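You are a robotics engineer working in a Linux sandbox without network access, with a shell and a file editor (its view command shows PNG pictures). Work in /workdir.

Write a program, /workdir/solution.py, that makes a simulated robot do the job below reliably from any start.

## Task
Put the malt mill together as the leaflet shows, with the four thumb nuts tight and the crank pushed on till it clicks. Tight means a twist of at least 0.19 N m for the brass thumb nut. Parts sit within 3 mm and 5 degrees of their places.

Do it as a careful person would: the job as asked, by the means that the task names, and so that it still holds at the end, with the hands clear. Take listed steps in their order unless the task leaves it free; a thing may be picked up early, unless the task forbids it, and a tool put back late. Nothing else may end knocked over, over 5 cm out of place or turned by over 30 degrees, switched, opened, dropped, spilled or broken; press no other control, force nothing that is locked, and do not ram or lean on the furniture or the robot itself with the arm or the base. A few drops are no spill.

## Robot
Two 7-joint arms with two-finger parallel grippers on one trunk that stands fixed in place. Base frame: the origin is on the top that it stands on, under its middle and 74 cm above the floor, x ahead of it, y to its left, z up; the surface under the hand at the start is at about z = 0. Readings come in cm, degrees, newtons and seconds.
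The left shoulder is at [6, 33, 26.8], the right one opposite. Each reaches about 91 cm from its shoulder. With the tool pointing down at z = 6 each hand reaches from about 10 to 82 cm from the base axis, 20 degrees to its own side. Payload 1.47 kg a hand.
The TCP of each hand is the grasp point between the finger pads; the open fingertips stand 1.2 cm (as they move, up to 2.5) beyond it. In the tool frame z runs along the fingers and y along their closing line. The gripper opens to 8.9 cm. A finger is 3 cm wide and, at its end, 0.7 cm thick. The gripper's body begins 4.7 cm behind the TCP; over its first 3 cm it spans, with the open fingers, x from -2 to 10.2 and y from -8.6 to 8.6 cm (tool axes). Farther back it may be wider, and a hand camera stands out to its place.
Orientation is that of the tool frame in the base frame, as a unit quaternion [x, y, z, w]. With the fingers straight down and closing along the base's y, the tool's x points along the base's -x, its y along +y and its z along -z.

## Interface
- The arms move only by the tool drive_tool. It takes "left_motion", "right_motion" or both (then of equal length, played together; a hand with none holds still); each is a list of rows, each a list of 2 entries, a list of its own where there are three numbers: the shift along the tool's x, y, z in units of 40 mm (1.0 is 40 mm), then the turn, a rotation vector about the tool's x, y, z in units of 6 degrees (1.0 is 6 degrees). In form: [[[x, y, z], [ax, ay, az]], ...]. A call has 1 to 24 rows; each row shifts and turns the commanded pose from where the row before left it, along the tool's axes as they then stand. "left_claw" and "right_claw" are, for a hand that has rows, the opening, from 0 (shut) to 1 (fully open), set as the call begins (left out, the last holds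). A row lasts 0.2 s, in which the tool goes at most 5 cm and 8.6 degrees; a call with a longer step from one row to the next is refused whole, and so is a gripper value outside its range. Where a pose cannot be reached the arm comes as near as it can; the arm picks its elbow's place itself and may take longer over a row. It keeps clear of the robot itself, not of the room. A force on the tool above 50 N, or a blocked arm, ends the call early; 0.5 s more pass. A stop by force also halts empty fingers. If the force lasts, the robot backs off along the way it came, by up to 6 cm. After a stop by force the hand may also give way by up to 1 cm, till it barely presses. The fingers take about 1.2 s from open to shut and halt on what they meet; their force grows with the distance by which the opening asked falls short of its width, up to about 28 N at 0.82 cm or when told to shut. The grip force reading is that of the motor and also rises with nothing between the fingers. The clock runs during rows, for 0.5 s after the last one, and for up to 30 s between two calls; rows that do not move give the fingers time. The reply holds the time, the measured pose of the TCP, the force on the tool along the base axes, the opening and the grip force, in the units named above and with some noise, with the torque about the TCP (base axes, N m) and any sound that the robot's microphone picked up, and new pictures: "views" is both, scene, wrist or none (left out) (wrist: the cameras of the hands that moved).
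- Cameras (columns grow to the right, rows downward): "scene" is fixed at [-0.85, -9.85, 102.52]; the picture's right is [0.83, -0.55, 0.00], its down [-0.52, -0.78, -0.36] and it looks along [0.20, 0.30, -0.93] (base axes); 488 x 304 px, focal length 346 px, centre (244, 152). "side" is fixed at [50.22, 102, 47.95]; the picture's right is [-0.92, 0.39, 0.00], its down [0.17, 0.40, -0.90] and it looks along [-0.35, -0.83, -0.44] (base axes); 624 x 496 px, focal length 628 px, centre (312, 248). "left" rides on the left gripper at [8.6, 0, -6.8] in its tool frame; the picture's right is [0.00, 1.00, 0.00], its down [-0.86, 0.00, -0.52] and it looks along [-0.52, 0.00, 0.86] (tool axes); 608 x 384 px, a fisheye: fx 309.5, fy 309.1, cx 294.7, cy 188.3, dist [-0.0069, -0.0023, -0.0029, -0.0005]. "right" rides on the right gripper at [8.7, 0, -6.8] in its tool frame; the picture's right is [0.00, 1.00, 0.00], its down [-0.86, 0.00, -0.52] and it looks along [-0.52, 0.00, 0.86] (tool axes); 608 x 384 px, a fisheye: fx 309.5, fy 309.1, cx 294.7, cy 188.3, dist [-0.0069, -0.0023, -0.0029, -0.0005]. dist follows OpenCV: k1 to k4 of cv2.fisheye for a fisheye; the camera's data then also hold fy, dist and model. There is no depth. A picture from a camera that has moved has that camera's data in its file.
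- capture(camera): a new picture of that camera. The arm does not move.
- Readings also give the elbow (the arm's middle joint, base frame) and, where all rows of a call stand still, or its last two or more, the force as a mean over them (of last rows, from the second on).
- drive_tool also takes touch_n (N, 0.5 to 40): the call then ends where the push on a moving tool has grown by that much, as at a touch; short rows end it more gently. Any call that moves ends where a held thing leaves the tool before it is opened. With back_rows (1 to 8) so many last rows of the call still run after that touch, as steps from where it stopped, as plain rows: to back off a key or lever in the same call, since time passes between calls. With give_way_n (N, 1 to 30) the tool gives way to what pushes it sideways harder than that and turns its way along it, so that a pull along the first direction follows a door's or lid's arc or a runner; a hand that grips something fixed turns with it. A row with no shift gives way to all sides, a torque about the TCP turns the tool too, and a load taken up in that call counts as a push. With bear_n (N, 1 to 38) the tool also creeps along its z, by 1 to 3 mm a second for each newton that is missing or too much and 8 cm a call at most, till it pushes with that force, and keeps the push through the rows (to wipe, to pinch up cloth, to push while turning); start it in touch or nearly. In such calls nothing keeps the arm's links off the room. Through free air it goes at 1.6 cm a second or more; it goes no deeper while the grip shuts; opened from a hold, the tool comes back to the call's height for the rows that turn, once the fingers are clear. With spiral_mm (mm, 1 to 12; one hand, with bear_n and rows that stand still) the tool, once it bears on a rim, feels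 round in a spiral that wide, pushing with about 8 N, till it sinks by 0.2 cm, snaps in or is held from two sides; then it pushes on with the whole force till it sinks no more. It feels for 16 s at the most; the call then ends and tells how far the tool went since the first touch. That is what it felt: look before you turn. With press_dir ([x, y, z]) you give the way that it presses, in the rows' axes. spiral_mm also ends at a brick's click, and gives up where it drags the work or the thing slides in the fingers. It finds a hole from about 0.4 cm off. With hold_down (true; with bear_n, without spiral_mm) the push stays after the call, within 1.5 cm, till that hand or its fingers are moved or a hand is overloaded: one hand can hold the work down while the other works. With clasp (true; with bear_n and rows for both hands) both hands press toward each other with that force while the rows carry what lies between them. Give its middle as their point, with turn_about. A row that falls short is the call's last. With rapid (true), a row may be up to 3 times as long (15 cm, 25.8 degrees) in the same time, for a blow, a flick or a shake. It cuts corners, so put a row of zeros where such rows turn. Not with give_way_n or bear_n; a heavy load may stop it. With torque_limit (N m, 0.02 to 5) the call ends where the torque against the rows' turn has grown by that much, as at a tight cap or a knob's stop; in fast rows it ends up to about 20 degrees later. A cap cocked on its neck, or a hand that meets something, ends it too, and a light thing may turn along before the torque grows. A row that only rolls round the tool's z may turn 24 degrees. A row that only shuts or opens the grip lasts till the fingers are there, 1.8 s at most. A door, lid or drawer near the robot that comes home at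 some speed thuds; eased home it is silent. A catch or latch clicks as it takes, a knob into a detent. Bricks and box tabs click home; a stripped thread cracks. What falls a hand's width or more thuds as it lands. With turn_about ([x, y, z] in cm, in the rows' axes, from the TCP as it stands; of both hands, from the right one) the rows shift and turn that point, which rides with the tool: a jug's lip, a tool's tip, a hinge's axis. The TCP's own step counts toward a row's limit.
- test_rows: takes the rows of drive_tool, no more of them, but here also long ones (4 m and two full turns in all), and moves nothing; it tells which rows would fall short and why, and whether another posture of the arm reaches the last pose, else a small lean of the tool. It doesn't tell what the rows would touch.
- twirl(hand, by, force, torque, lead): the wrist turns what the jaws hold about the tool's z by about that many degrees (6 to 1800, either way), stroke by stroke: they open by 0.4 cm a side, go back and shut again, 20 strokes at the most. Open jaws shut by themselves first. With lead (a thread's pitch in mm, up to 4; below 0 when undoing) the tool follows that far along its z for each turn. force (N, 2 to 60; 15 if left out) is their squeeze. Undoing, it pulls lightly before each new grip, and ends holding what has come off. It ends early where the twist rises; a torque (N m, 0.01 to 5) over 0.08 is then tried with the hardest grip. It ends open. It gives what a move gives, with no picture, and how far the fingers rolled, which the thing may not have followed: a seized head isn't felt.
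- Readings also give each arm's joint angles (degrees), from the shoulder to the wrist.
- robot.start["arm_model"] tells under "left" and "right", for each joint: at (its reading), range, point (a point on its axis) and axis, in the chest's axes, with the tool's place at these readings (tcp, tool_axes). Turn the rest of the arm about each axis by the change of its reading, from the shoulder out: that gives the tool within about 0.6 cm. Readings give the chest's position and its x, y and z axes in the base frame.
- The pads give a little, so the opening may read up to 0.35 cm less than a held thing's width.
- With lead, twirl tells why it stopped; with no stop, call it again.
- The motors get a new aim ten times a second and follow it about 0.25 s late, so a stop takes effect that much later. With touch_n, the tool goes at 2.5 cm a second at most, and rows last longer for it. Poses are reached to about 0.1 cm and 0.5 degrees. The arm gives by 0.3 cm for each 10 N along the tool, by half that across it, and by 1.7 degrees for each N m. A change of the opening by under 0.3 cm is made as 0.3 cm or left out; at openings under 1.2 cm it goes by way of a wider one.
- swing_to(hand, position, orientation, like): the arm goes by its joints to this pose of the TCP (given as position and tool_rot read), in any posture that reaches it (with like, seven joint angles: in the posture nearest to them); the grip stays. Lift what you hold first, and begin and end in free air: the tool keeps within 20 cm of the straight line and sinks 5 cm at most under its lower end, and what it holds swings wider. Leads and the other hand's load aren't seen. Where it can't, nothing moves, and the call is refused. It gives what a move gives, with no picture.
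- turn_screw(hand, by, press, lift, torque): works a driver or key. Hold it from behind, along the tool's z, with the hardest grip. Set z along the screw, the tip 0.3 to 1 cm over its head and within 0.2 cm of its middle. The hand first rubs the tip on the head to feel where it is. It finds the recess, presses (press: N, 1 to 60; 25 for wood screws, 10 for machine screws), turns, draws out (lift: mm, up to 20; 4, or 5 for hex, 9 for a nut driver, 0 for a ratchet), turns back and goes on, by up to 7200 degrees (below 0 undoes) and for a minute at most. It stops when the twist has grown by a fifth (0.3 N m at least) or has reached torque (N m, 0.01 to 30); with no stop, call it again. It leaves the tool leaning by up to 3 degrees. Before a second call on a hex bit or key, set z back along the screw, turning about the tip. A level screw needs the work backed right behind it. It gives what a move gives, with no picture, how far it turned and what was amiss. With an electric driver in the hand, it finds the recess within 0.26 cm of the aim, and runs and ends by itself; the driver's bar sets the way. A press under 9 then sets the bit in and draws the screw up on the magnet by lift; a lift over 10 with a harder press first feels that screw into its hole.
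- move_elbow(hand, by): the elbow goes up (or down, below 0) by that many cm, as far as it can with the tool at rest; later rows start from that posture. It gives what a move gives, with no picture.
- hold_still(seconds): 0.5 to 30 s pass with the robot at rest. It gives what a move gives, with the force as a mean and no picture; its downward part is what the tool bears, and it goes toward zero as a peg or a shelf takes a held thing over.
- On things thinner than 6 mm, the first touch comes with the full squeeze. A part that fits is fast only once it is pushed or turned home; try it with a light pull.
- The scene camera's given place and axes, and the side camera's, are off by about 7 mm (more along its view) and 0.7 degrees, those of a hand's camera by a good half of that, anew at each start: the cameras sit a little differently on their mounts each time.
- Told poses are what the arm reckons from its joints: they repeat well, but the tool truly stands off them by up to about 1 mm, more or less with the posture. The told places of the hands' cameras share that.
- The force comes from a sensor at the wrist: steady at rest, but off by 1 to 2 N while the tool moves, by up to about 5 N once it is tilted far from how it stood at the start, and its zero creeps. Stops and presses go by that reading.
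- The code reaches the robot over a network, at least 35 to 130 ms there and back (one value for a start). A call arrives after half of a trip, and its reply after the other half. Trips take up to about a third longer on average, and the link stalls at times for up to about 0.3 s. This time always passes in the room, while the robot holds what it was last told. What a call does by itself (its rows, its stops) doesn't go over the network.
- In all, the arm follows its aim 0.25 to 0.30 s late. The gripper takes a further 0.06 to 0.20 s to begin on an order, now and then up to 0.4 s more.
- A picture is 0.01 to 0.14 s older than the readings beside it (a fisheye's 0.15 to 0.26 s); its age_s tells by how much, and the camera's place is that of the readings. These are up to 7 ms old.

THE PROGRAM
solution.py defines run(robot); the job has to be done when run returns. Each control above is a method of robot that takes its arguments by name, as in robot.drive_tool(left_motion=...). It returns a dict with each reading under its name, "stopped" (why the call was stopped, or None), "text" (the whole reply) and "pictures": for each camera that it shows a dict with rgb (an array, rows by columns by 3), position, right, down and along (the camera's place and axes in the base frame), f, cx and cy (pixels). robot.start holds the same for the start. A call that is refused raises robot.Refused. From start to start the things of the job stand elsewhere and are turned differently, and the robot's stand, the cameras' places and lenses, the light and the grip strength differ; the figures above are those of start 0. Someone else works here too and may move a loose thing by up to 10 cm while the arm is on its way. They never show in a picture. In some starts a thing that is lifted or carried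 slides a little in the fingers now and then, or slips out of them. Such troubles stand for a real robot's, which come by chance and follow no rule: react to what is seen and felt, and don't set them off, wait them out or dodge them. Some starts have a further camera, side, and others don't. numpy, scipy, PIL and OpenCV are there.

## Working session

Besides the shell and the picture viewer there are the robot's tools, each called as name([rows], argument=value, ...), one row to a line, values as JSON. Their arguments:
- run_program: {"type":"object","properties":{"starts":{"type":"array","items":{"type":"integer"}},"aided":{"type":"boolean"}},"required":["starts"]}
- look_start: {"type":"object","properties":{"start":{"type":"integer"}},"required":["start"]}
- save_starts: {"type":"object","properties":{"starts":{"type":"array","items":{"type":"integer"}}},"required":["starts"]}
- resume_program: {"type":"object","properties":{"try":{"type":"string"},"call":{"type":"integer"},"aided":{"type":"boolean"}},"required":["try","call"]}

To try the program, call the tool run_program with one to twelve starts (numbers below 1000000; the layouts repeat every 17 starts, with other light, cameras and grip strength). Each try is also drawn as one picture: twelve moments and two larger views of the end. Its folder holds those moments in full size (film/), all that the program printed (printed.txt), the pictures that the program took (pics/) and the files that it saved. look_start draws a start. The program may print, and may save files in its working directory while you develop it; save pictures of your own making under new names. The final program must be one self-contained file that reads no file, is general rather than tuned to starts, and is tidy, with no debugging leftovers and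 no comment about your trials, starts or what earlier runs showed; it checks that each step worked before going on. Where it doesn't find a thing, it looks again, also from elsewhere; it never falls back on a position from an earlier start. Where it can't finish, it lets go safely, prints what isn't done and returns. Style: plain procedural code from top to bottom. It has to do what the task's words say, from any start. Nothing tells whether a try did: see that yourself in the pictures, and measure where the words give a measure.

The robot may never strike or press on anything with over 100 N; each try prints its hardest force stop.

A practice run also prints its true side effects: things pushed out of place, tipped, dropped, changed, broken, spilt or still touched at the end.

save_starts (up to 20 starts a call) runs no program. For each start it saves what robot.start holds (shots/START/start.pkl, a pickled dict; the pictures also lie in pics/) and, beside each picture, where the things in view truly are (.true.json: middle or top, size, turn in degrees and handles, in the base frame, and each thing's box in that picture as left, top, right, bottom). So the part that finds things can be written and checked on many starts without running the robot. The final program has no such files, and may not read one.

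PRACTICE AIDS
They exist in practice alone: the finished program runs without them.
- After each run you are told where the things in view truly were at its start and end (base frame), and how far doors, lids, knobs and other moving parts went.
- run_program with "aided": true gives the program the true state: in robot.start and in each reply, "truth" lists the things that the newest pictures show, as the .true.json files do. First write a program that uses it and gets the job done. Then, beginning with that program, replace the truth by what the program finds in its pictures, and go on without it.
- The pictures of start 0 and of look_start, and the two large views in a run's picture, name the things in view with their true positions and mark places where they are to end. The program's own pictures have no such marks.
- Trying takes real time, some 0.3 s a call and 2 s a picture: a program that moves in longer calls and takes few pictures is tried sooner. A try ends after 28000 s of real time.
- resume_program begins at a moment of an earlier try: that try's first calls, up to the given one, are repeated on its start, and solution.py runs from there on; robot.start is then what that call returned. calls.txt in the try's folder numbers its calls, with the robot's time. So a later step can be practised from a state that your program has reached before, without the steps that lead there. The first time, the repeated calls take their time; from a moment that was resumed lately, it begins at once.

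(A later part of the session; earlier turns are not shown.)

```bash
cd /workdir; cat src/c_arm.py src/d_motion.py
```

```text
# ---------------------------------------------------------------- the arms

SHOULDER = {'left': np.array([6, 33, 26.8]), 'right': np.array([6, -33, 26.8])}
JOINT_SIGN = {'left': np.array([-1.0, 1, -1, 1, -1, 1, -1]), 'right': np.ones(7)}
JOINT_OFFSET = np.array([[0, 0, 0], [0, 0, 0], [0, 0, 0], [5.25, 0, 29.3], [-7.75, 0, 34.25], [0, 0, 0], [-7.6, 0, 0]])
JOINT_LOW = np.array([-175.0, -116, -175, -3, -175, -95, -175])
JOINT_HIGH = np.array([175.0, 118, 175, 181, 175, 178, 175])
TOOL_LENGTH = 24.68
FULL_GAP = 8.88
PARK = {'left': np.array([-135.0, -10, 60, 105, 8, 85, 0]), 'right': np.array([15.0, -15, 0, 115, 0, 80, 0])}

# Balls that cover the right arm (the left one is its mirror image): link, x, y, z, radius.
ARM_BALLS = np.array(
    [[0, 0, 0, z, 4.9] for z in (-24, -20.5, -17, -13.5, -10, -6)]
    + [[0, 0, -0.5, 0, 5.4], [1, 0, 3.5, 0, 5.2], [1, 0, 7.5, 0, 5.5], [1, 0, 7.5, 5.5, 5.2], [1, 0, 7.5, 11, 5.4],
       [1, 0, 3.5, 11, 5], [1, 0, 0, 11, 5], [1, 0, 0, 16, 4.8], [2, 0.5, 0, 21, 4.8], [2, 3, 0, 26, 4.8],
       [2, 5.25, 0.5, 29.3, 5], [3, 0, -4, 0, 4.8], [3, 0, -7, 0, 5], [3, -4, -7, 4.5, 4.6], [3, -7.75, -7, 9, 5],
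       [3, -7.75, -3, 9, 4.6], [3, -7.75, 0, 9, 4.8], [3, -7.75, 0, 14, 4.6], [3, -7.75, 0, 19, 4.4],
       [4, 0, -3, -12, 3.8], [4, 0, -6.5, -7, 3.5], [4, 0, -6, 0, 4.4], [5, 0, -2, 0, 4], [5, 0, 2.5, 0, 4.4],
       [5, -4, 1, 0, 4.2], [5, -7.6, 0, -1, 4.6], [5, -7.6, 0, 3.5, 4.2]])
TRUNK = slice(0, 14)
WRIST = slice(25, None)


def forward(hand, q):
    """The origins and axes of the seven links and of the tool, for one posture or many."""
    q = np.asarray(q, float) * JOINT_SIGN[hand]
    R = np.broadcast_to(np.eye(3), q.shape[:-1] + (3, 3))
    p = np.broadcast_to(SHOULDER[hand], q.shape[:-1] + (3,))
    origins, axes = [], []
    for joint in range(7):
        p = p + R @ JOINT_OFFSET[joint]
        R = R @ rot(2 - joint % 2, q[..., joint])
        origins.append(p)
        axes.append(R)
    return np.stack(origins + [p + R[..., 2] * TOOL_LENGTH], -2), np.stack(axes + [R @ rot(2, 180)], -3)


def tool_at(hand, q):
    origins, axes = forward(hand, q)
    return pose(origins[7], axes[7])


def joint_room(q):
    return np.minimum(q - JOINT_LOW, JOINT_HIGH - q).min(-1)


def inverse(hand, T):
    """Postures with an unflipped wrist that reach a tool pose, in closed form for a sweep of wrist rolls."""
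    q7 = np.arange(-165.0, 166, 2)
    R6 = T[:3, :3] @ rot(2, 180 - q7)
    wrist = T[:3, 3] - R6 @ (JOINT_OFFSET[6] + (0, 0, TOOL_LENGTH)) - SHOULDER[hand]
    upper, fore = JOINT_OFFSET[3], JOINT_OFFSET[4]
    cosine = (norm(wrist) ** 2 - upper @ upper - fore @ fore) / (2 * norm(upper) * norm(fore))
    q4 = np.degrees(np.arctan2(upper[0], upper[2]) - np.arctan2(fore[0], fore[2]) + np.arccos(cosine.clip(-1, 1)))
    in_4, in_6 = rot(1, -q4) @ upper + fore, np.einsum('nji,nj->ni', R6, wrist)
    sine = -in_6[:, 1] / in_4[:, 0]
    real = (abs(cosine) < 0.97) & (abs(sine) < 1)
    q7, R6, q4, in_4, in_6, sine = [np.concatenate([v[real]] * 2) for v in (q7, R6, q4, in_4, in_6, sine)]
    q5 = np.arcsin(sine)
    q5[real.sum():] = np.pi - q5[real.sum():]
    q6 = np.degrees(np.arctan2(in_4[:, 0] * np.cos(q5), in_4[:, 2]) - np.arctan2(in_6[:, 0], in_6[:, 2]))
    q5 = np.degrees(q5)
    R3 = R6 @ rot(1, -q6) @ rot(2, -q5) @ rot(1, -q4)
    shoulder = np.degrees([np.arctan2(R3[:, 1, 2], R3[:, 0, 2]), np.arccos(R3[:, 2, 2].clip(-1, 1)),
                           np.arctan2(R3[:, 2, 1], -R3[:, 2, 0])])
    Q = np.stack([*shoulder, q4, q5, q6, q7], -1)
    Q = wrap(np.concatenate([Q, Q * (1, -1, 1, 1, 1, 1, 1) + (180, 0, 180, 0, 0, 0, 0)]) * JOINT_SIGN[hand])
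    return Q[(joint_room(Q) > 6) & (abs(Q[:, 4]) < 100) & (Q[:, 5] > -20)]


def follow(hand, q, goal):
    """The postures that the arm passes through on a straight move, or None if it cannot make it."""
    start = tool_at(hand, q)
    length, angle = apart(start, goal)
    count = int(max(length, angle / 4)) + 1
    path = [np.array(q, float)]
    for share in np.arange(1, count + 1) / count:
        aim, q = between(start, goal, share), path[-1]
        for _ in range(2):
            origins, axes = forward(hand, q)
            spin = axes[np.arange(7), :, 2 - np.arange(7) % 2] * JOINT_SIGN[hand][:, None]
            J = np.c_[np.cross(spin, origins[7] - origins[:7]) / 100, spin].T
            error = np.r_[(aim[:3, 3] - origins[7]) / 100, Rotation.from_matrix(aim[:3, :3] @ axes[7].T).as_rotvec()]
            q = q + np.degrees(J.T @ np.linalg.solve(J @ J.T + 1e-5 * np.eye(6), error))
        if joint_room(q) < min(3, joint_room(path[0])) or abs(q - path[-1]).max() > 12:
            return None
        path.append(q)
    return np.array(path) if apart(tool_at(hand, path[-1]), goal)[0] < 0.2 else None


def fingertip(gap):
    """How far the fingertips stand beyond the TCP."""
    return np.sqrt(5.5 ** 2 - (gap / 2 - 0.9) ** 2) - 3.0


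def gripper_balls(gap):
    """Balls (x, y, z, radius) that cover the gripper, in the tool frame."""
    g, tip = gap / 2, fingertip(gap)
    finger = ([[x, g + 0.35, tip - 0.35, 0.35] for x in (-1.2, -0.4, 0.4, 1.2)]
              + [[x, g + 0.62, tip - back, 0.62] for x in (-0.9, 0, 0.9) for back in (1.6, 2.6, 3.6)]
              + [[x, g + 0.9, tip - 4.7, 1.0] for x in (-0.6, 0.6)]
              + [[0, g + 2.5, tip - 5.9, 0.9], [0, g + 3.9, tip - 7.1, 0.9]])
    flank = [[-1.1, 4.2, -5.8, 1.2], [1.9, 4.2, -5.8, 1.2], [0.3, 2.8, -7.3, 2.8], [0.3, 2.8, -10, 3], [0, 1.8, -13, 3.7],
             [-4.3, 1.2, -10.2, 2.3], [0, 3.9, -16.5, 1.3]]
    side = np.array(finger + flank)
    return np.concatenate([side, side * (1, -1, 1, 1),
                           [[0.3, 0, -7.3, 2.8], [0, 0, -17, 4.0], [8.9, 0, -8.4, 2.1], [5.5, 0, -11.2, 1.2]]])


def robot_balls(hand, Q, tool_balls):
    """The centres (posture, ball, xyz) and the radii of the balls of an arm and its tool."""
    origins, axes = forward(hand, np.atleast_2d(Q))
    link = np.r_[ARM_BALLS[:, 0].astype(int), np.full(len(tool_balls), 7)]
    balls = np.concatenate([ARM_BALLS[:, 1:] * (1, JOINT_SIGN[hand][0], 1, 1), tool_balls])
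    return origins[:, link] + np.einsum('nbij,bj->nbi', axes[:, link], balls[:, :3]), balls[:, 3]


def ball_gap(a, radii_a, b, radii_b):
    """The least gap between two sets of balls, for each posture."""
    square = (a * a).sum(-1)[..., None] + (b * b).sum(-1)[..., None, :] - 2 * a @ np.swapaxes(b, -1, -2)
    return (np.sqrt(np.maximum(square, 0)) - radii_a[:, None] - radii_b).min((-1, -2))


# ---------------------------------------------------------------- readings and free space

def call(job, control, **arguments):
    """Use one of the robot's controls and keep its readings."""
    reply = getattr(job['robot'], control)(**arguments)
    if 'left_position' in reply:
        job['now'] = reply
    return reply


def tool(job, hand):
    now = job['now']
    return pose(now[hand + '_position'], Rotation.from_quat(now[hand + '_tool_rot']).as_matrix())


def joints(job, hand):
    return np.array(job['now'][hand + '_joint angles'])


def gap_of(job, hand):
    return job['now'][hand + '_finger_gap']


def force_on(job, hand):
    return np.array(job['now'][hand + '_contact_force'])


def pose_of(part):
    return part['on']['pose'] @ part['seat'] if part.get('on') else part['pose']


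def solids_of(part):
    return moved(pose_of(part), SHAPES[part['kind']]['solids'])


def obstacles(job, but=()):
    """The solids of the room and of all parts that lie in a known place."""
    return np.concatenate([job['room']] + [solids_of(part) for part in job['parts']
                                           if not part.get('hand') and not part.get('lost') and not any(part is other for other in but)])


def held_by(job, hand):
    return next((part for part in job['parts'] if part.get('hand') == hand), None)


def load_balls(kind, in_hand):
    balls = SHAPES[kind]['balls']
    return np.c_[carry(in_hand, balls[:, :3]), balls[:, 3]]


def tool_balls(job, hand):
    """The balls of a gripper as it stands and of what it holds."""
    balls, part = gripper_balls(gap_of(job, hand)), held_by(job, hand)
    return np.concatenate([balls, load_balls(part['kind'], part['in hand'])]) if part else balls


def room_around(solids, centres, radii):
    """The least distance of balls from the solids and the table, for each posture."""
    distance = np.minimum(distance_to(solids, centres).min(-1), centres[..., 2] + 0.3)
    return (distance - radii).min(-1)


def arm_room(job, hand, Q, balls, other_q=None):
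    """How far an arm's links keep from the room, and the arm with its tool from the robot's own guard zone."""
    other = OTHER[hand]
    centres, radii = robot_balls(hand, Q, balls)
    others, other_radii = robot_balls(other, joints(job, other) if other_q is None else other_q, tool_balls(job, other))
    links = slice(6, len(ARM_BALLS))
    return np.min([room_around(obstacles(job), centres[:, links], radii[links]),
                   ball_gap(centres[:, 6:], radii[6:], others, other_radii) - 1.3,
                   ball_gap(centres[:, WRIST], radii[WRIST], centres[:, TRUNK], radii[TRUNK]) - 1.3], 0)


def awkwardness(hand, Q):
    """A cost that prefers a high elbow, a straight wrist and joints far from their limits."""
    origins, _ = forward(hand, Q)
    return (0.5 * (56 - origins[:, 3, 2]) + 0.03 * abs(Q[:, 4]) + 0.05 * np.maximum(abs(Q[:, 2]) - 80, 0)
            + 0.4 * np.maximum(25 - joint_room(Q), 0) + 0.3 * np.maximum(50 - Q[:, 3], 0) + 0.2 * np.maximum(15 - abs(Q[:, 5]), 0))


def best_posture(job, hand, poses, balls, other_q=None, need=1.0):
    """The posture at the first pose from which the arm passes best through the others, and its cost."""
    Q = inverse(hand, poses[0])
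    if not len(Q):
        return None, np.inf
    room = arm_room(job, hand, Q, balls, other_q)
    cost = awkwardness(hand, Q) + 0.015 * abs(Q - joints(job, hand)).sum(1) + 2 * np.maximum(4 - room, 0)
    cost[room < need] = np.inf
    for _ in range(6):
        k = np.argmin(cost)
        if np.isinf(cost[k]):
            break
        path = Q[k][None]
        for goal in poses[1:]:
            leg = follow(hand, path[-1], goal)
            if leg is None:
                break
            path = np.concatenate([path, leg[1:]])
        else:
            least = arm_room(job, hand, path, balls, other_q).min()
            if least >= need:
                return Q[k], cost[k] + awkwardness(hand, path[-1:])[0] + 2 * max(4 - least, 0)
        cost[abs(Q - Q[k]).max(1) < 25] = np.inf
    return None, np.inf


# ---------------------------------------------------------------- moving

def find_path(job, hand, goal, margin):
    """Postures between which the arm can swing to the goal and keep this margin from everything, or None."""
    start, balls, solids = joints(job, hand), tool_balls(job, hand), obstacles(job)
    ends = np.array([start, goal])

    def rooms(Q):
        centres, radii = robot_balls(hand, Q, balls)
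        return np.array([room_around(solids, centres[:, len(ARM_BALLS):], radii[len(ARM_BALLS):]), arm_room(job, hand, Q, balls)])

    at_ends = rooms(ends)
    at_ends = at_ends - 0.25 * abs(at_ends) - 0.05

    def free(a, b):
        Q = np.linspace(a, b, int(abs(b - a).max() / 2) + 2)
        need = (at_ends[:, None] + 0.05 * norm(Q[:, None] - ends)).min(-1).clip(None, [[max(margin, 1.5)], [margin]])
        return all((rooms(Q[some]) >= need[:, some]).all() for some in (slice(1, None, 6), slice(None)))

    if free(start, goal):
        return [goal]
    for rise in (6, 12, 20):
        lifted = [follow(hand, q, shift(z=rise) @ tool_at(hand, q)) for q in ends]
        a, b = [q if path is None else path[-1] for q, path in zip(ends, lifted)]
        for path in ([start, a, goal], [start, b, goal], [start, a, b, goal]):
            if all(free(*leg) for leg in zip(path, path[1:])):
                return path[1:]
    trees, random = [[[start]], [[goal]]], np.random.default_rng(int(job['now']['t']))
    for attempt in range(int(1200 / margin)):
        sample = start + (goal - start) * random.random(7) + random.normal(0, 15 + attempt * margin / 15, 7)
        if joint_room(sample) < 10 or tool_at(hand, sample)[2, 2] > -0.3:
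            continue
        grown = []
        for tree in trees:
            branch = min(tree, key=lambda path: norm(path[-1] - sample))
            for q in (sample, branch[-1] + 25 * unit(sample - branch[-1])):
                if joint_room(q) > 5 and free(branch[-1], q):
                    tree.append(branch + [q])
                    grown += [tree[-1]] if q is sample else []
                    break
        if len(grown) == 2:
            rest, path = grown[0] + grown[1][-2::-1], []
            while len(rest) > 1:
                rest = rest[next(k for k in range(len(rest) - 1, 0, -1) if k == 1 or free(rest[0], rest[k])):]
                path.append(rest[0])
            return path
    return None


def swing(job, hand, start, goal):
    """Go straight through joint space. Where the robot will not do that in one swing, go in halves, and glide the shortest."""
    track = forward(hand, np.linspace(start, goal, 12))[0][:, 7]
    bulge, sag = norm(track - np.linspace(track[0], track[-1], 12)).max(), track[[0, -1], 2].min() - track[:, 2].min()
    T = tool_at(hand, goal)
    if bulge < 12 and sag < 1.5:
        try:
            return not call(job, 'swing_to', hand=hand, position=T[:3, 3].tolist(), like=goal.tolist(),
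                            orientation=Rotation.from_matrix(T[:3, :3]).as_quat().tolist())['stopped']
        except job['robot'].Refused:
            if abs(goal - start).max() < 20:
                return follow(hand, joints(job, hand), T) is not None and glide(job, hand, T)
    return swing(job, hand, start, (start + goal) / 2) and swing(job, hand, (start + goal) / 2, goal)


def travel(job, hand, goal):
    path = find_path(job, hand, goal, 3.0) or find_path(job, hand, goal, 1.8) or find_path(job, hand, goal, 0.8)
    if not path:
        raise Stuck(f'no free way for the {hand} arm')
    for q in path:
        if not swing(job, hand, joints(job, hand), q):
            raise Stuck(f'the {hand} arm was stopped on its way')


def motion(hand, rows):
    """Rows of (shift in cm, turn in degrees) along the tool's axes, as the robot takes them."""
    return {hand + '_motion': [[(v[:3] / 4).tolist(), (v[3:] / 6).tolist()] for v in rows]}


def drive(job, hand, rows, **options):
    return call(job, 'drive_tool', **motion(hand, rows), **options)


def rows_to(job, hand, goal, step):
    start = tool(job, hand)
    length, angle = apart(start, goal)
    count = int(max(length / step, angle / 6)) + 1
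    poses = [between(start, goal, k / count) for k in range(count + 1)]
    return [untwist(inv(a) @ b) for a, b in zip(poses, poses[1:])]


def can_reach(job, hand, goal):
    return 'fall short' not in call(job, 'test_rows', **motion(hand, rows_to(job, hand, goal, 2.0)[:24]))['text']


def glide(job, hand, goal, step=2.0, **options):
    """Move the tool along a straight line; tells whether it got there without being stopped."""
    rows = rows_to(job, hand, goal, step)
    for k in range(0, len(rows), 24):
        reply = drive(job, hand, rows[k:k + 24], **options)
        if reply['stopped'] or 'out of reach' in reply['text']:
            return False
    return True


def set_gap(job, hand, gap):
    drive(job, hand, [np.zeros(6)], **{hand + '_claw': float(np.clip(gap / FULL_GAP, 0, 1))})
    return gap_of(job, hand)


def park(job, hand):
    if abs(joints(job, hand) - PARK[hand]).max() > 12:
        travel(job, hand, PARK[hand])


def tool_room(solids, poses, balls):
    """The least distance of a tool from the solids and the table at these poses."""
    return room_around(solids, np.array([carry(T, balls[:, :3]) for T in poses]), balls[:, 3]).min()


def go_to_any(job, hand, choices):
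    """Swing the tool to the handiest of several (pose, penalty) choices in free air."""
    balls, solids = tool_balls(job, hand), obstacles(job)
    reachable = [(*best_posture(job, hand, [T], balls), penalty) for T, penalty in choices if tool_room(solids, [T], balls) > 2]
    reachable = [choice for choice in reachable if choice[0] is not None]
    if not reachable:
        raise Stuck(f'out of reach of the {hand} arm')
    travel(job, hand, min(reachable, key=lambda choice: choice[1] + choice[2])[0])
```

```bash
cd /workdir; cat src/e_sight.py
```

```text
# ---------------------------------------------------------------- fitting the parts to pictures

MOUNT = shift(8.65, 0, -6.8) @ turn(1, -31.1) @ turn(2, 90)
BINS = 8


def new_view(picture, hand, T, gap):
    """A wrist picture with the tool pose and finger gap at which it was taken."""
    image = cv2.GaussianBlur(np.sqrt(picture['rgb'].astype(np.float32) + 8), (0, 0), 0.6)
    slope = norm(image[:, 2:] - image[:, :-2]) / 2
    return {'picture': picture, 'image': image, 'grain': float(np.percentile(slope, 30)) + 0.005, 'hand': hand, 'tool': T, 'gap': gap}


def look(job, hand):
    reply = drive(job, hand, [np.zeros(6)], views='wrist')
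    return new_view(reply['pictures'][hand], hand, tool(job, hand), gap_of(job, hand))


def camera_of(job, view):
    return view['tool'] @ job['mount'][view['hand']]


def project(job, view, points):
    """Pixel positions of points in the base frame."""
    lens, seen = view['picture'], carry(inv(camera_of(job, view)), points)
    radius = np.hypot(seen[..., 0], seen[..., 1]) + 1e-9
    angle = np.arctan2(radius, seen[..., 2])
    bent = np.where(angle < 1.25, angle * np.polyval([*lens['dist'][::-1], 1], angle ** 2), 9) / radius
    return np.stack([lens['cx'] + lens['f'] * bent * seen[..., 0], lens['cy'] + lens['fy'] * bent * seen[..., 1]], -1)


def in_picture(view, pixels, margin=4):
    rows, columns = view['image'].shape[:2]
    return (abs(pixels - (columns / 2, rows / 2)) < (columns / 2 - margin, rows / 2 - margin)).all(-1)


def sample(image, pixels):
    return cv2.remap(image, pixels.astype(np.float32), None, cv2.INTER_LINEAR, borderMode=cv2.BORDER_REPLICATE)


def finger_solids(gap):
    g, tip = gap / 2, fingertip(gap)
    profiles = [[(0, 0.1), (0.85, 0.1), (0.85, -1.2), (0, -1.2)], [(0, -0.9), (1.4, -0.9), (1.4, -4.2), (0, -4.2)],
                [(-0.3, -3.9), (1.7, -3.9), (4.8, -6.9), (4.8, -12), (-0.9, -12)]]
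    return np.array([hull([(x, s * (g + y), tip + z) for x in both(1.6) for y, z in profile]) for profile in profiles for s in SIDES])


def place_in(view, part):
    """Where a part is when a picture is taken."""
    if part.get('on'):
        return place_in(view, part['on']) @ part['seat']
    return view['tool'] @ part['in hand'] if part.get('hand') == view['hand'] else part['pose']


def screens(job, view):
    """All that can stand between a camera and what it looks at."""
    columns = [rod((6, y, 0), (6, y, 32), 4.9) for y in (-33, 33)]
    return np.concatenate([moved(view['tool'], finger_solids(view['gap'])), columns, ROOM[3:]]
                          + [moved(place_in(view, part), SHAPES[part['kind']]['solids']) for part in job['parts']
                             if part.get('hand') in (None, view['hand']) and not part.get('lost')])


def outline(job, view, part, solids):
    """The visible edge points of a part and of what is mounted on it, their pixels and their normals in the picture."""
    members = [part] + [other for other in job['parts'] if other.get('on') is part]
    edges = np.concatenate([moved_edges(place_in(view, member), SHAPES[member['kind']]['edges']) for member in members])
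    eye = camera_of(job, view)[:3, 3]
    across = np.cross(edges[:, 3:6], unit(edges[:, :3] - eye))
    points = edges[:, :3] + edges[:, 6:] * unit(across)
    pixels = project(job, view, points)
    keep = in_picture(view, pixels) & (norm(across) > 0.3)
    keep[keep] = ~hidden(solids, eye, points[keep])
    tangent = unit(project(job, view, points[keep] + 0.01 * edges[keep, 3:6]) - pixels[keep])
    return points[keep], pixels[keep], tangent[:, ::-1] * (1, -1)


def edges_near(view, pixels, normals, reach):
    """Along each normal, the offsets of the picture's edges and how clear each is (0 to 1)."""
    steps = np.arange(-reach - 2, reach + 3.0)
    line_of = pixels[:, None] + steps[:, None] * normals[:, None]
    tangent = (normals[:, ::-1] * (-1, 1))[:, None]
    before, middle, after = [sample(view['image'], line_of + k * tangent) for k in (-1.3, 0, 1.3)]
    profile = (before + middle + after) / 3
    slope = norm(profile[:, 2:] - profile[:, :-2]) / 2
    aslant = norm(after - before)[:, 2:-2] / 2.6
    left, peak, right = slope[:, :-2], slope[:, 1:-1], slope[:, 2:]
    strongest = cv2.dilate(slope, np.ones((1, 7), np.uint8))[:, 1:-1]
    real = (peak > left) & (peak >= right) & (peak > 0.35 * strongest) & (peak > 1.3 * aslant)
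    offsets = steps[2:-2] + np.where(real, 0.5 * (right - left) / np.maximum(2 * peak - left - right, 1e-6), 0)
    return offsets, real * peak ** 2 / (peak ** 2 + (3 * view['grain']) ** 2)


def lever(T, points, pull):
    """How far points move along the given pulls for each component of a twist of the pose T."""
    local = pull @ T[:3, :3]
    return np.c_[local, np.radians(np.cross(carry(inv(T), points), local))]


def pivot_of(part):
    """The frame in which a part's pose is unsure: its own, or the finger pads' while it is held."""
    return inv(part['in hand']) @ shift(z=1.7) if part.get('hand') else np.eye(4)


def refine(job, views, loose, mount_spread=None, blurs=(3.0, 1.8, 1.1, 0.8)):
    """Fit poses to the pictures. loose lists (part, spread), the spread being how unsure each component of its twist is."""
    unknowns = [(part, 'in hand' if part.get('hand') else 'pose', pivot_of(part), spread) for part, spread in loose]
    if mount_spread is not None:
        unknowns += [(job['mount'], hand, np.eye(4), mount_spread) for hand in HANDS]
    priors = [holder[key] for holder, key, _, _ in unknowns]
    stiffness = np.concatenate([unknown[3] for unknown in unknowns]).astype(float) ** -2
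    strain = np.zeros(len(stiffness))
    for blur in blurs:
        found = []
        for view in views:
            solids = screens(job, view)
            for k, (part, _) in enumerate(loose):
                points, pixels, normals = outline(job, view, part, solids)
                if len(points) < 8:
                    continue
                pull = ((project(job, view, points[:, None] + 0.01 * np.eye(3)) - pixels[:, None]) * normals[:, None]).sum(-1) / 0.01
                J = np.zeros((len(points), len(unknowns), 6))
                J[:, k] = lever(place_in(view, part) @ unknowns[k][2], points, pull)
                if mount_spread is not None:
                    J[:, len(loose) + HANDS.index(view['hand'])] = -lever(camera_of(job, view), points, pull)
                found.append((J.reshape(len(points), -1), *edges_near(view, pixels, normals, int(2.5 * blur) + 2)))
        if not found:
            return
        J, offsets, clear = [np.concatenate(column) for column in zip(*found)]
        step = np.zeros(len(strain))
        for _ in range(5):
            likely = clear * np.exp(-0.5 * ((offsets - (J @ step)[:, None]) / blur) ** 2)
            total = likely.sum(1) + 1e-9
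            weighted = J.T * total / (total + 0.3) / (1.5 * blur) ** 2
            step = np.linalg.solve(weighted @ J + np.diag(stiffness), weighted @ ((likely * offsets).sum(1) / total) - stiffness * strain)
        strain += step
        for (holder, key, pivot, _), prior, change in zip(unknowns, priors, strain.reshape(-1, 6)):
            holder[key] = prior @ pivot @ twist(change) @ inv(pivot)


def match(job, view, part, blur=1.0):
    """How well a part's visible edges agree with a picture (0 to 1), and how many were tried."""
    _, pixels, normals = outline(job, view, part, screens(job, view))
    if len(pixels) < 8:
        return 0.0, 0
    offsets, clear = edges_near(view, pixels, normals, int(3 * blur) + 1)
    return (clear * np.exp(-0.5 * (offsets / blur) ** 2)).max(1).mean(), len(pixels)


def edge_maps(image, grain):
    """For each of BINS directions of the normal, measured from the first axis, how clear an edge each pixel is."""
    down, across = np.gradient(image, axis=(0, 1))
    dd, da, aa = (down * down).sum(-1), (down * across).sum(-1), (across * across).sum(-1)
    angles = np.arange(BINS) * np.pi / BINS
    slopes = [np.sqrt(np.maximum(dd * c * c + 2 * da * c * s + aa * s * s, 0)) for c, s in zip(np.cos(angles), np.sin(angles))]
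    return [(np.maximum(slopes[k] - slopes[k - BINS // 2], 0) / (slopes[k] + 4 * grain)).astype(np.float32) for k in range(BINS)]


def combinations(*ranges):
    return np.stack(np.meshgrid(*ranges), -1).reshape(-1, len(ranges)).astype(float)


def edge_scores(job, view, outlines, normals):
    """Roughly how well each of many outlines, all with about these normals, lies on the edges of a picture."""
    if 'edges' not in view:
        view['edges'] = np.array([cv2.GaussianBlur(cv2.dilate(layer, np.ones((3, 3))), (0, 0), 1.5) for layer in edge_maps(view['image'], view['grain'])])
    pixels = project(job, view, outlines).round().astype(int)
    inside, bins = in_picture(view, pixels), np.round(np.arctan2(*normals.T) * BINS / np.pi).astype(int) % BINS
    return (view['edges'][bins, pixels[..., 1] * inside, pixels[..., 0] * inside] * inside).sum(1) / max(len(bins), 1)


def search(job, view, part, spread, twists):
    """Fit a part to a picture from where it is thought to be and from the likeliest of many twists; gives the match."""
    key, pivot = 'in hand' if part.get('hand') else 'pose', pivot_of(part)
    prior, origin = part[key], place_in(view, part) @ pivot
    points, _, normals = outline(job, view, part, screens(job, view))
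    starts = [np.zeros(6)]
    if len(points) >= 8:
        scores = []
        for some in np.array_split(twists, len(twists) // 1000 + 1):
            turned = carry(inv(origin), points) @ Rotation.from_rotvec(-some[:, 3:], degrees=True).as_matrix()
            scores.append(edge_scores(job, view, carry(origin, turned + some[:, None, :3]), normals))
        scores = np.concatenate(scores)
        for _ in range(4):
            starts.append(twists[scores.argmax()])
            scores[norm((twists - starts[-1]) / (0.35, 0.35, 0.35, 7, 7, 7)) < 1] = 0
    fits = []
    for start in starts:
        part[key] = prior @ pivot @ twist(start) @ inv(pivot)
        refine(job, [view], [(part, spread)])
        score, count = match(job, view, part)
        fits.append(((score - 0.3 - 0.03 * start.any()) * count, score, part[key]))
    _, score, part[key] = max(fits, key=lambda fit: fit[0])
    return score
```

```bash
cd /workdir; cat src/f_find.py
```

```text
# ---------------------------------------------------------------- finding the parts
# Pictures are mapped onto a level grid at the height of a part's top. There the part is a flat
# pattern of edges and colours, which is tried at every place and yaw.

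CELL = 0.25
TABLE = np.array([[-12.0, -34.0], [66.0, 72.0]])


def spots(xs, ys, colour):
    return [(x, y, colour) for x in xs for y in ys]


def pattern(height, period, edges, colours):
    """The top height, the yaw after which the pattern repeats, and its edges and coloured spots."""
    return {'height': height, 'period': period, 'edges': np.concatenate(edges), 'colours': colours}


def flat(*corners):
    return np.concatenate([line((*a, 0), (*b, 0), step=0.7) for a, b in zip(corners, corners[1:])])


BEAM_OUTLINE = [rectangle(both(0.8), both(6.2), 0, 0.7)] + [ring((0, s * STUD_Y, 0), 2, 0.36, 4) for s in SIDES]
BEAM_SPOTS = ((-0.3, 0.3), (-5.7, -3.9, -2.7, 0, 2.7, 3.9, 5.7))
PATTERNS = {
    'leaflet': pattern(0, 360, [flat((0, -21), (0, 21))] + [flat((0, 21 * s), (1.5, 21 * s)) for s in SIDES],
                       spots([1], range(-20, 21, 2), 'paper') + spots([-1], range(-20, 21, 2), 'mat')
                       + spots([0.3, 0.6, 0.9], (-23, -22, 22, 23), 'mat')),
    'frame': pattern(PLATE_TOP, 180, [rectangle(both(0.8, s * PLATE_X), both(6.2), 0, 0.7) for s in SIDES],
                     spots((-6, 6), range(-4, 5), 'grey') + spots((-3, 0, 3), (-2, 0, 2), 'wood')),
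    'cradle': pattern(2.3, 180, [rectangle(both(0.5, s * 5.9), both(6), 0, 0.7) for s in SIDES],
                      spots((-5.9, 5.9), (-5, -2, -1, 0, 1, 2, 5), 'wood') + spots((-3, 0, 3), [0], 'wood') + spots((-8, 8), (-1, 1), 'mat')),
    'drive': pattern(2.2, 360, [rectangle(both(5), both(1.5), 0, 0.7), rectangle((-8.8, -5), both(0.5), 0, 0.7),
                                rectangle((5, SHAFT_END), both(0.5), 0, 0.5)],
                     spots((-8, -3, 3, 9.3, 9.6, 9.9, 10.2, 10.5, 10.8), [0], 'grey')),
    'idler': pattern(2.2, 180, [rectangle(both(5), both(1.5), 0, 0.7)] + [rectangle(both(1.9, 6.9 * s), both(0.5), 0, 0.7) for s in SIDES],
                     spots((-8, -3, 0, 3, 8), [0], 'grey') + spots((-10.2, 10.2), [0], 'mat')),
    'hopper': pattern(10, 180, [rectangle(both(8.4), both(6.3), 0, 0.7)], spots((-6, -3, 0, 3, 6), (-4.5, 4.5), 'grey')),
    'crank': pattern(1.3, 360, [rectangle((0, 2.4), both(1.2), 0, 0.5), flat((1.6, 1.2), (1.6, 8.4)), flat((2.3, 1.2), (2.3, 6.2)),
                                rectangle((2.3, 9.2), both(1.2, CRANK_THROW), 0, 0.7)],
                     spots((3, 4.4, 5.8, 7.2, 8.6), (6.9, 7.9), 'red') + spots((0.6, 1.8), (-0.5, 0.5), 'dark') + spots([2], (2, 3.5, 5), 'dark')),
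    'block': pattern(2.2, 180, BEAM_OUTLINE, spots(*BEAM_SPOTS, 'brass')),
    'bar': pattern(1.6, 180, BEAM_OUTLINE, spots(*BEAM_SPOTS, 'dark')),
    'nut': pattern(1.7, 1, [ring((0, 0, 0), 2, 1.27, 20), ring((0, 0, 0), 2, 0.31, 4)],
                   spots((-0.6, 0.6), (-0.6, 0.6), 'brass') + spots((-0.85, 0.85), [0], 'brass') + spots((-2, 2), (-2, 2), 'mat')),
}


def ramp(value, low, high):
    return np.clip((value - low) / (high - low), 0, 1)


def grid(area, height, cell):
    xs, ys = [np.arange(low + cell / 2, high, cell) for low, high in area.T]
    return np.stack([*np.meshgrid(xs, ys, indexing='ij'), np.full((len(xs), len(ys)), height)], -1)


def tints(image):
    """Logarithmic warmth, redness and brightness of the square roots of RGB values."""
    red, green, blue = np.moveaxis(2 * np.log(image), -1, 0)
    return np.stack([red - blue, red - green, green], -1)


def mat_tints(job, view):
    """The tints of the mat: the commonest bluish colour on the table."""
    pixels = project(job, view, grid(np.array([[0, -34], [50, 58]]), 0, 1.0))
    seen = tints(sample(view['image'], pixels)[in_picture(view, pixels)])
    seen = seen[seen[:, 2] > np.percentile(seen[:, 2], 20)]
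    return np.median(seen[seen[:, 0] <= np.percentile(seen[:, 0], 45)], 0)


def colours_of(job, view, image):
    warm, red, bright = np.moveaxis(tints(image) - mat_tints(job, view), -1, 0)
    plain = 1 - ramp(red, 0.65, 0.9)
    return {'mat': (1 - ramp(warm, 0.1, 0.22)) * ramp(bright, -1.1, -0.7), 'red': ramp(red, 0.6, 0.9),
            'brass': np.maximum(ramp(warm, 0.6, 0.95), ramp(warm, 0.2, 0.35) * ramp(bright, 0.45, 0.7)) * plain,
            'wood': ramp(warm, 0.45, 0.65) * plain, 'dark': ramp(-bright, 0.25, 0.6) * (1 - ramp(warm, 0.55, 0.75)),
            'grey': ramp(warm, 0.08, 0.18) * (1 - ramp(warm, 0.45, 0.6)), 'paper': ramp(warm, 0.15, 0.28) * ramp(bright, 0, 0.2)}


def level_maps(job, views, area, height):
    """Edge and colour maps of a level, averaged over the pictures in which each cell is in sight."""
    points, sums, count = grid(area, height, CELL), {}, 0
    coarse = points[2::4, 2::4]
    for view in views:
        pixels = project(job, view, points)
        eye = camera_of(job, view)[:3, 3]
        clear = ~hidden(screens(job, view), eye, coarse.reshape(-1, 3) - (0, 0, 0.2)).reshape(coarse.shape[:2])
        weight = in_picture(view, pixels) * cv2.resize(clear.astype(np.float32), points.shape[1::-1])
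        weight = (weight * ((eye[2] - height) / norm(points - eye)) ** 3).astype(np.float32)
        image = sample(view['image'], pixels)
        for name, layer in [*enumerate(edge_maps(image, view['grain'])), *colours_of(job, view, image).items()]:
            sums[name] = sums.get(name, 0) + weight * layer
        count = count + weight
    return {name: (layer / (count + 0.05)).astype(np.float32) for name, layer in sums.items()}


def candidates(job, views, kind, count):
    """The poses on the mat at which a kind of part fits the pictures best."""
    plan = PATTERNS[kind]
    pad = int(norm(plan['edges'][:, :2]).max() / CELL) + 12
    maps = level_maps(job, views, TABLE + np.array([[-1], [1]]) * pad * CELL, plan['height'])
    rows, columns = np.array(maps[0].shape) - 2 * pad

    def mean_of(points, names):
        cells = np.round(points / CELL).astype(int) + pad
        return sum(maps[name][r:r + rows, c:c + columns] for (r, c), name in zip(cells, names)) / len(names)

    yaws = np.arange(-12, 12.1, 1) if kind == 'leaflet' else np.arange(0, plan['period'], 3)
    best, best_yaw = np.zeros((rows, columns)), np.zeros((rows, columns))
    for yaw in yaws:
        R = rot(2, yaw)[:2, :2]
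        normals = np.degrees(np.arctan2(plan['edges'][:, 4], plan['edges'][:, 3])) + yaw + 90
        edges = mean_of(plan['edges'][:, :2] @ R.T, np.round(normals * BINS / 180).astype(int) % BINS)
        colours = mean_of(np.array([spot[:2] for spot in plan['colours']]) @ R.T, [spot[2] for spot in plan['colours']])
        score = edges * (colours + 0.1)
        best_yaw[score > best] = yaw
        best = np.maximum(best, score)
    found = []
    for _ in range(count):
        r, c = np.unravel_index(best.argmax(), best.shape)
        found.append((best[r, c], shift(*(TABLE[0] + (np.array([r, c]) + 0.5) * CELL), plan['height'] if kind in ROLLERS else SHAPES[kind]['rest']) @ turn(2, best_yaw[r, c])))
        best[max(r - 7, 0):r + 8, max(c - 7, 0):c + 8] = 0
    return found


LYING, DROPPED = (0.5, 0.5, 0.04, 0.15, 0.15, 3), (0.5, 0.5, 0.25, 2, 2, 4)


def belief(job, views, part):
    """How well a part matches the pictures that show it, the near ones counting most."""
    scores, counts = np.array([match(job, view, part) for view in views]).T
    weights = counts / np.array([norm(camera_of(job, view)[:3, 3] - place_in(view, part)[:3, 3]) for view in views]) ** 2
    return scores @ weights / (weights.sum() + 1e-9)


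def overlaps(job, part):
    """Whether a part would lie inside something else."""
    inner = SHAPES[part['kind']]['balls'][:, :3]
    if not len(inner):
        return False
    others = [solids_of(other) for other in job['parts'] if other is not part and not other.get('lost') and not other.get('hand')]
    return distance_to(np.concatenate([ROOM[3:]] + others), carry(part['pose'], inner)).min() < 0


def find(job, views, kind):
    """Look for the lost parts of a kind in these pictures."""
    missing = [part for part in job['parts'] if part['kind'] == kind and part.get('lost')]
    rated, trial = [], missing[0]
    last_seen = trial['pose']
    found = candidates(job, views, kind, 3 + 4 * len(missing))
    for score, T in found:
        trial['pose'] = T
        if score < max(0.2, 0.5 * found[0][0]) or overlaps(job, trial):
            continue
        trial['lost'] = False
        refine(job, views, [(trial, (0.5, 0.5, 0.5, 1, 1, 3) if kind in ROLLERS else LYING)], blurs=(2.5, 1.5, 1.0))
        rated.append((score, belief(job, views, trial), trial['pose']))
        trial['lost'] = True
    trial['pose'] = last_seen
    for score, fit, T in sorted(rated, key=lambda rating: -rating[0] * rating[1]):
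        if missing and fit > (0.3 if kind in FIXTURES else 0.5) and not overlaps(job, {'kind': kind, 'pose': T}):
            missing.pop(0).update(pose=T, lost=False)


def identify(job, views, part, area):
    """Look for a part in an area, whichever way up it lies; gives the match, and leaves the part in its likeliest pose."""
    name = part['name']
    fits = [(0, name, part['pose'])]
    for kind in [name] + [kind for kind in FALLEN if FALLEN[kind][0] == name]:
        mark = SHAPES[kind]['balls'][-1, :3]
        height = mark[2] + SHAPES[kind]['rest']
        spots = grid(area, height, CELL)[level_maps(job, views, area, height)[PATTERNS[name]['colours'][0][2]] > 0.4]
        spots = np.random.default_rng(0).permutation(spots[spots[:, 1] < job['mat end'] + 3])[:1500]
        if not len(spots):
            continue
        middle, rated = np.median(spots, 0), []
        for yaw in range(0, 1 if kind in ('nut', 'overturned nut') else 360, 10 if name == 'nut' else 5):
            part.update(kind=kind, pose=shift(*middle) @ turn(2, yaw) @ shift(*-mark))
            scores = 0
            for view in views:
                points, _, normals = outline(job, view, part, solids_of(part))
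                some = slice(None, None, len(points) // 120 + 1)
                scores = scores + edge_scores(job, view, points[some] + (spots - middle)[:, None], normals[some])
            rated.append((scores.max(), yaw, shift(*spots[scores.argmax()] - middle) @ part['pose']))
        while rated:
            _, best_yaw, T = max(rated)
            part.update(pose=T, lost=False)
            refine(job, views, [(part, DROPPED)])
            fits.append((belief(job, views, part) * (not overlaps(job, part)), kind, part['pose']))
            part['lost'] = True
            rated = [rating for rating in rated if abs(wrap(rating[1] - best_yaw)) > 60]
    score, part['kind'], part['pose'] = max(fits, key=lambda fit: fit[0])
    return score


def label_side(job, views, frame):
    """Which long face of the base bears the red label: below zero for -y, above for +y, zero if no picture tells."""
    xs = np.repeat(np.arange(-7.75, 8, 0.5), 4)
    vote = 0
    for view, side in itertools.product(views, SIDES):
        points = carry(frame['pose'], np.c_[xs, np.full(len(xs), 7.55 * side), np.resize((0.5, 0.8, 1.1, 1.4), len(xs))])
        eye, pixels = camera_of(job, view)[:3, 3], project(job, view, points)
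        seen = in_picture(view, pixels) & ~hidden(screens(job, view), eye, points)
        middle, flanks = seen & (abs(xs) < 3.6), seen & (abs(xs) > 4.8)
        sight = eye - points.mean(0)
        pixels_per_cm = side * unit(sight) @ frame['pose'][:3, 1] * view['picture']['f'] / norm(sight)
        if middle.sum() > 30 and flanks.sum() > 15 and pixels_per_cm > 0.8 and match(job, view, frame)[0] > 0.5:
            redness = tints(sample(view['image'], pixels[None]))[0] @ (-1, 2, 0)
            vote += side * pixels_per_cm * np.sign(np.median(redness[middle]) - np.median(redness[flanks]) - 0.09)
    return vote


def mat_end(job, views):
    """The y at which the mat ends and the neighbouring work place begins."""
    area = np.array([[0.0, 52], [56, 72]])
    share = np.percentile(level_maps(job, views, area, 0)['mat'], 75, axis=0)
    return area[0, 1] + CELL * (share > 0.5).sum()


# ---------------------------------------------------------------- looking around

OVERVIEW = {'right': [((30, -10, 0), (180, 135, 225)), ((12, 8, 0), (90, 45, 135)), ((42, 8, 0), (0, -45, 45))],
            'left': [((32, 30, 0), (180, 225, 135)), ((38, 48, 0), (270, 315, 0)), ((14, 50, 0), (270, 225, 315))]}
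SEARCH_SPOTS = combinations((10, 26, 42), np.arange(-24, 57, 16))
SHOVES = combinations(np.arange(-11, 11.1, 0.5), np.arange(-11, 11.1, 0.5), [0], [0], [0], np.arange(-40, 41, 4))

# Where things may stand before they have been seen.
UNSEEN = np.array([box((-5, 99), (-28, 199), (0, 16)),
                   hull([(x, y, z) for x, z in ((42, 0), (55, 28), (70, 28), (70, 0)) for y in (-15, 56)])])


def pictures_of(job, hand, aims, distances, tilts=(20, 5)):
    """Pictures from above of those (target, yaws) aims that an arm can reach; the first distance and tilt are preferred."""
    park(job, OTHER[hand])
    views = []
    for target, yaws in aims:
        choices = [(shift(*target) @ turn(2, yaw) @ turn(1, tilt) @ DOWN @ shift(*-carry(MOUNT, (0, -0.15 * distance, distance))),
                    0.3 * abs(tilt - tilts[0]) + abs(distance - distances[0])) for yaw in yaws for tilt in tilts for distance in distances]
        try:
            go_to_any(job, hand, choices)
        except Stuck:
            continue
        views.append(look(job, hand))
    return views


def pictures_of_frame(job, hand, tilts):
    """Pictures of the frame from both of its long sides."""
    T = job['frame']['pose']
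    aims = [(carry(T, (0, 4 * side, 6)), yaw_of(T) - 90 * side + np.array([0, -30, 30])) for side in SIDES]
    return pictures_of(job, hand, aims, (27, 33), tilts)


def lost_parts(job):
    return [part for part in job['parts'] if part.get('lost') and part['kind'] not in FIXTURES]


def pictures_of_spot(job, spot, sides, distances):
    """Pictures of a spot from these sides, each taken by the handier arm that can take it."""
    views = []
    for side in sides:
        for hand in sorted(HANDS, key=lambda hand: abs(norm(SHOULDER[hand][:2] - spot[:2]) - 35)):
            taken = pictures_of(job, hand, [(spot, side + np.arange(0, 180, 45))], distances)
            views += taken
            if taken:
                break
    return views


def seek(job):
    """Look for lost parts: twice where the first was last seen, then outwards over the whole mat."""
    if not lost_parts(job):
        return
    last, frame = lost_parts(job)[0]['pose'][:2, 3], job['frame']
    for k, spot in enumerate([last, last, *sorted(SEARCH_SPOTS, key=lambda spot: norm(spot - last))]):
        for view, part in itertools.product(pictures_of_spot(job, np.r_[spot, 0], [180 * k], (34, 42)), lost_parts(job)):
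            before = part['pose']
            if part is frame:
                frame['lost'] = False
                frame['lost'] = search(job, view, frame, LYING, SHOVES) < 0.55
            elif identify(job, [view], part, spot + np.array([[-16], [16]])) > 0.45:
                middle = carry(part['pose'], SHAPES[part['kind']]['balls'][:, :3].mean(0))
                part['lost'] = False
                close = pictures_of_spot(job, middle, (0, 180), (30, 36) if part['name'] == 'hopper' else (21, 27, 33))
                part['lost'] = True
                reach = 3 if part['name'] == 'nut' else 12
                part['lost'] = identify(job, close or [view], part, middle[:2] + np.array([[-reach], [reach]])) < 0.5
            if part['lost']:
                part.update(kind=part['name'], pose=before)
        if not lost_parts(job):
            return


def survey(job):
    """Find all parts and the frame's label side, and learn how the hand cameras sit on their mounts."""
    frame = job['frame']
    views = pictures_of(job, 'right', OVERVIEW['right'], [44]) + pictures_of(job, 'left', OVERVIEW['left'], [44])
    if not views:
        raise Stuck('the arms cannot look at the mat')
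    job['mount'] = {hand: MOUNT for hand in HANDS}
    frame.update(pose=candidates(job, views, 'frame', 1)[0][1], lost=False)
    views += pictures_of_frame(job, 'left', (0, 10)) + pictures_of_frame(job, 'right', (0, 10))
    refine(job, views, [(frame, LYING)], (0.3, 0.3, 0.3, 0.4, 0.4, 0.4), blurs=(5, 4, 3, 2, 1.2))
    if belief(job, views, frame) < 0.5:
        frame['lost'] = True
        raise Stuck('the frame is not clearly seen')
    for kind in dict.fromkeys(part['kind'] for part in job['parts'] if part.get('lost')):
        find(job, views, kind)
    found = [part for part in job['parts'] if not part.get('lost')]
    refine(job, views, [(part, LYING) for part in found if part['kind'] not in FIXTURES], (0.2, 0.2, 0.2, 0.3, 0.3, 0.3), blurs=(1.5, 1, 0.8))
    vote = label_side(job, views, frame)
    for hand in HANDS:
        vote = vote or label_side(job, pictures_of_frame(job, hand, (-15, -5)), frame)
    if not vote:
        raise Stuck("the frame's label is not seen")
    frame['pose'] = frame['pose'] @ turn(2, 180 * (vote > 0))
    job['mat end'] = mat_end(job, views)
    leaflet_found = any(part['kind'] == 'leaflet' for part in found)
    job['room'] = np.array([*ROOM, box((-99, 99), (job['mat end'] + 3, 199), (0, 10.5)), *UNSEEN[1 + leaflet_found:]])
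    seek(job)
```

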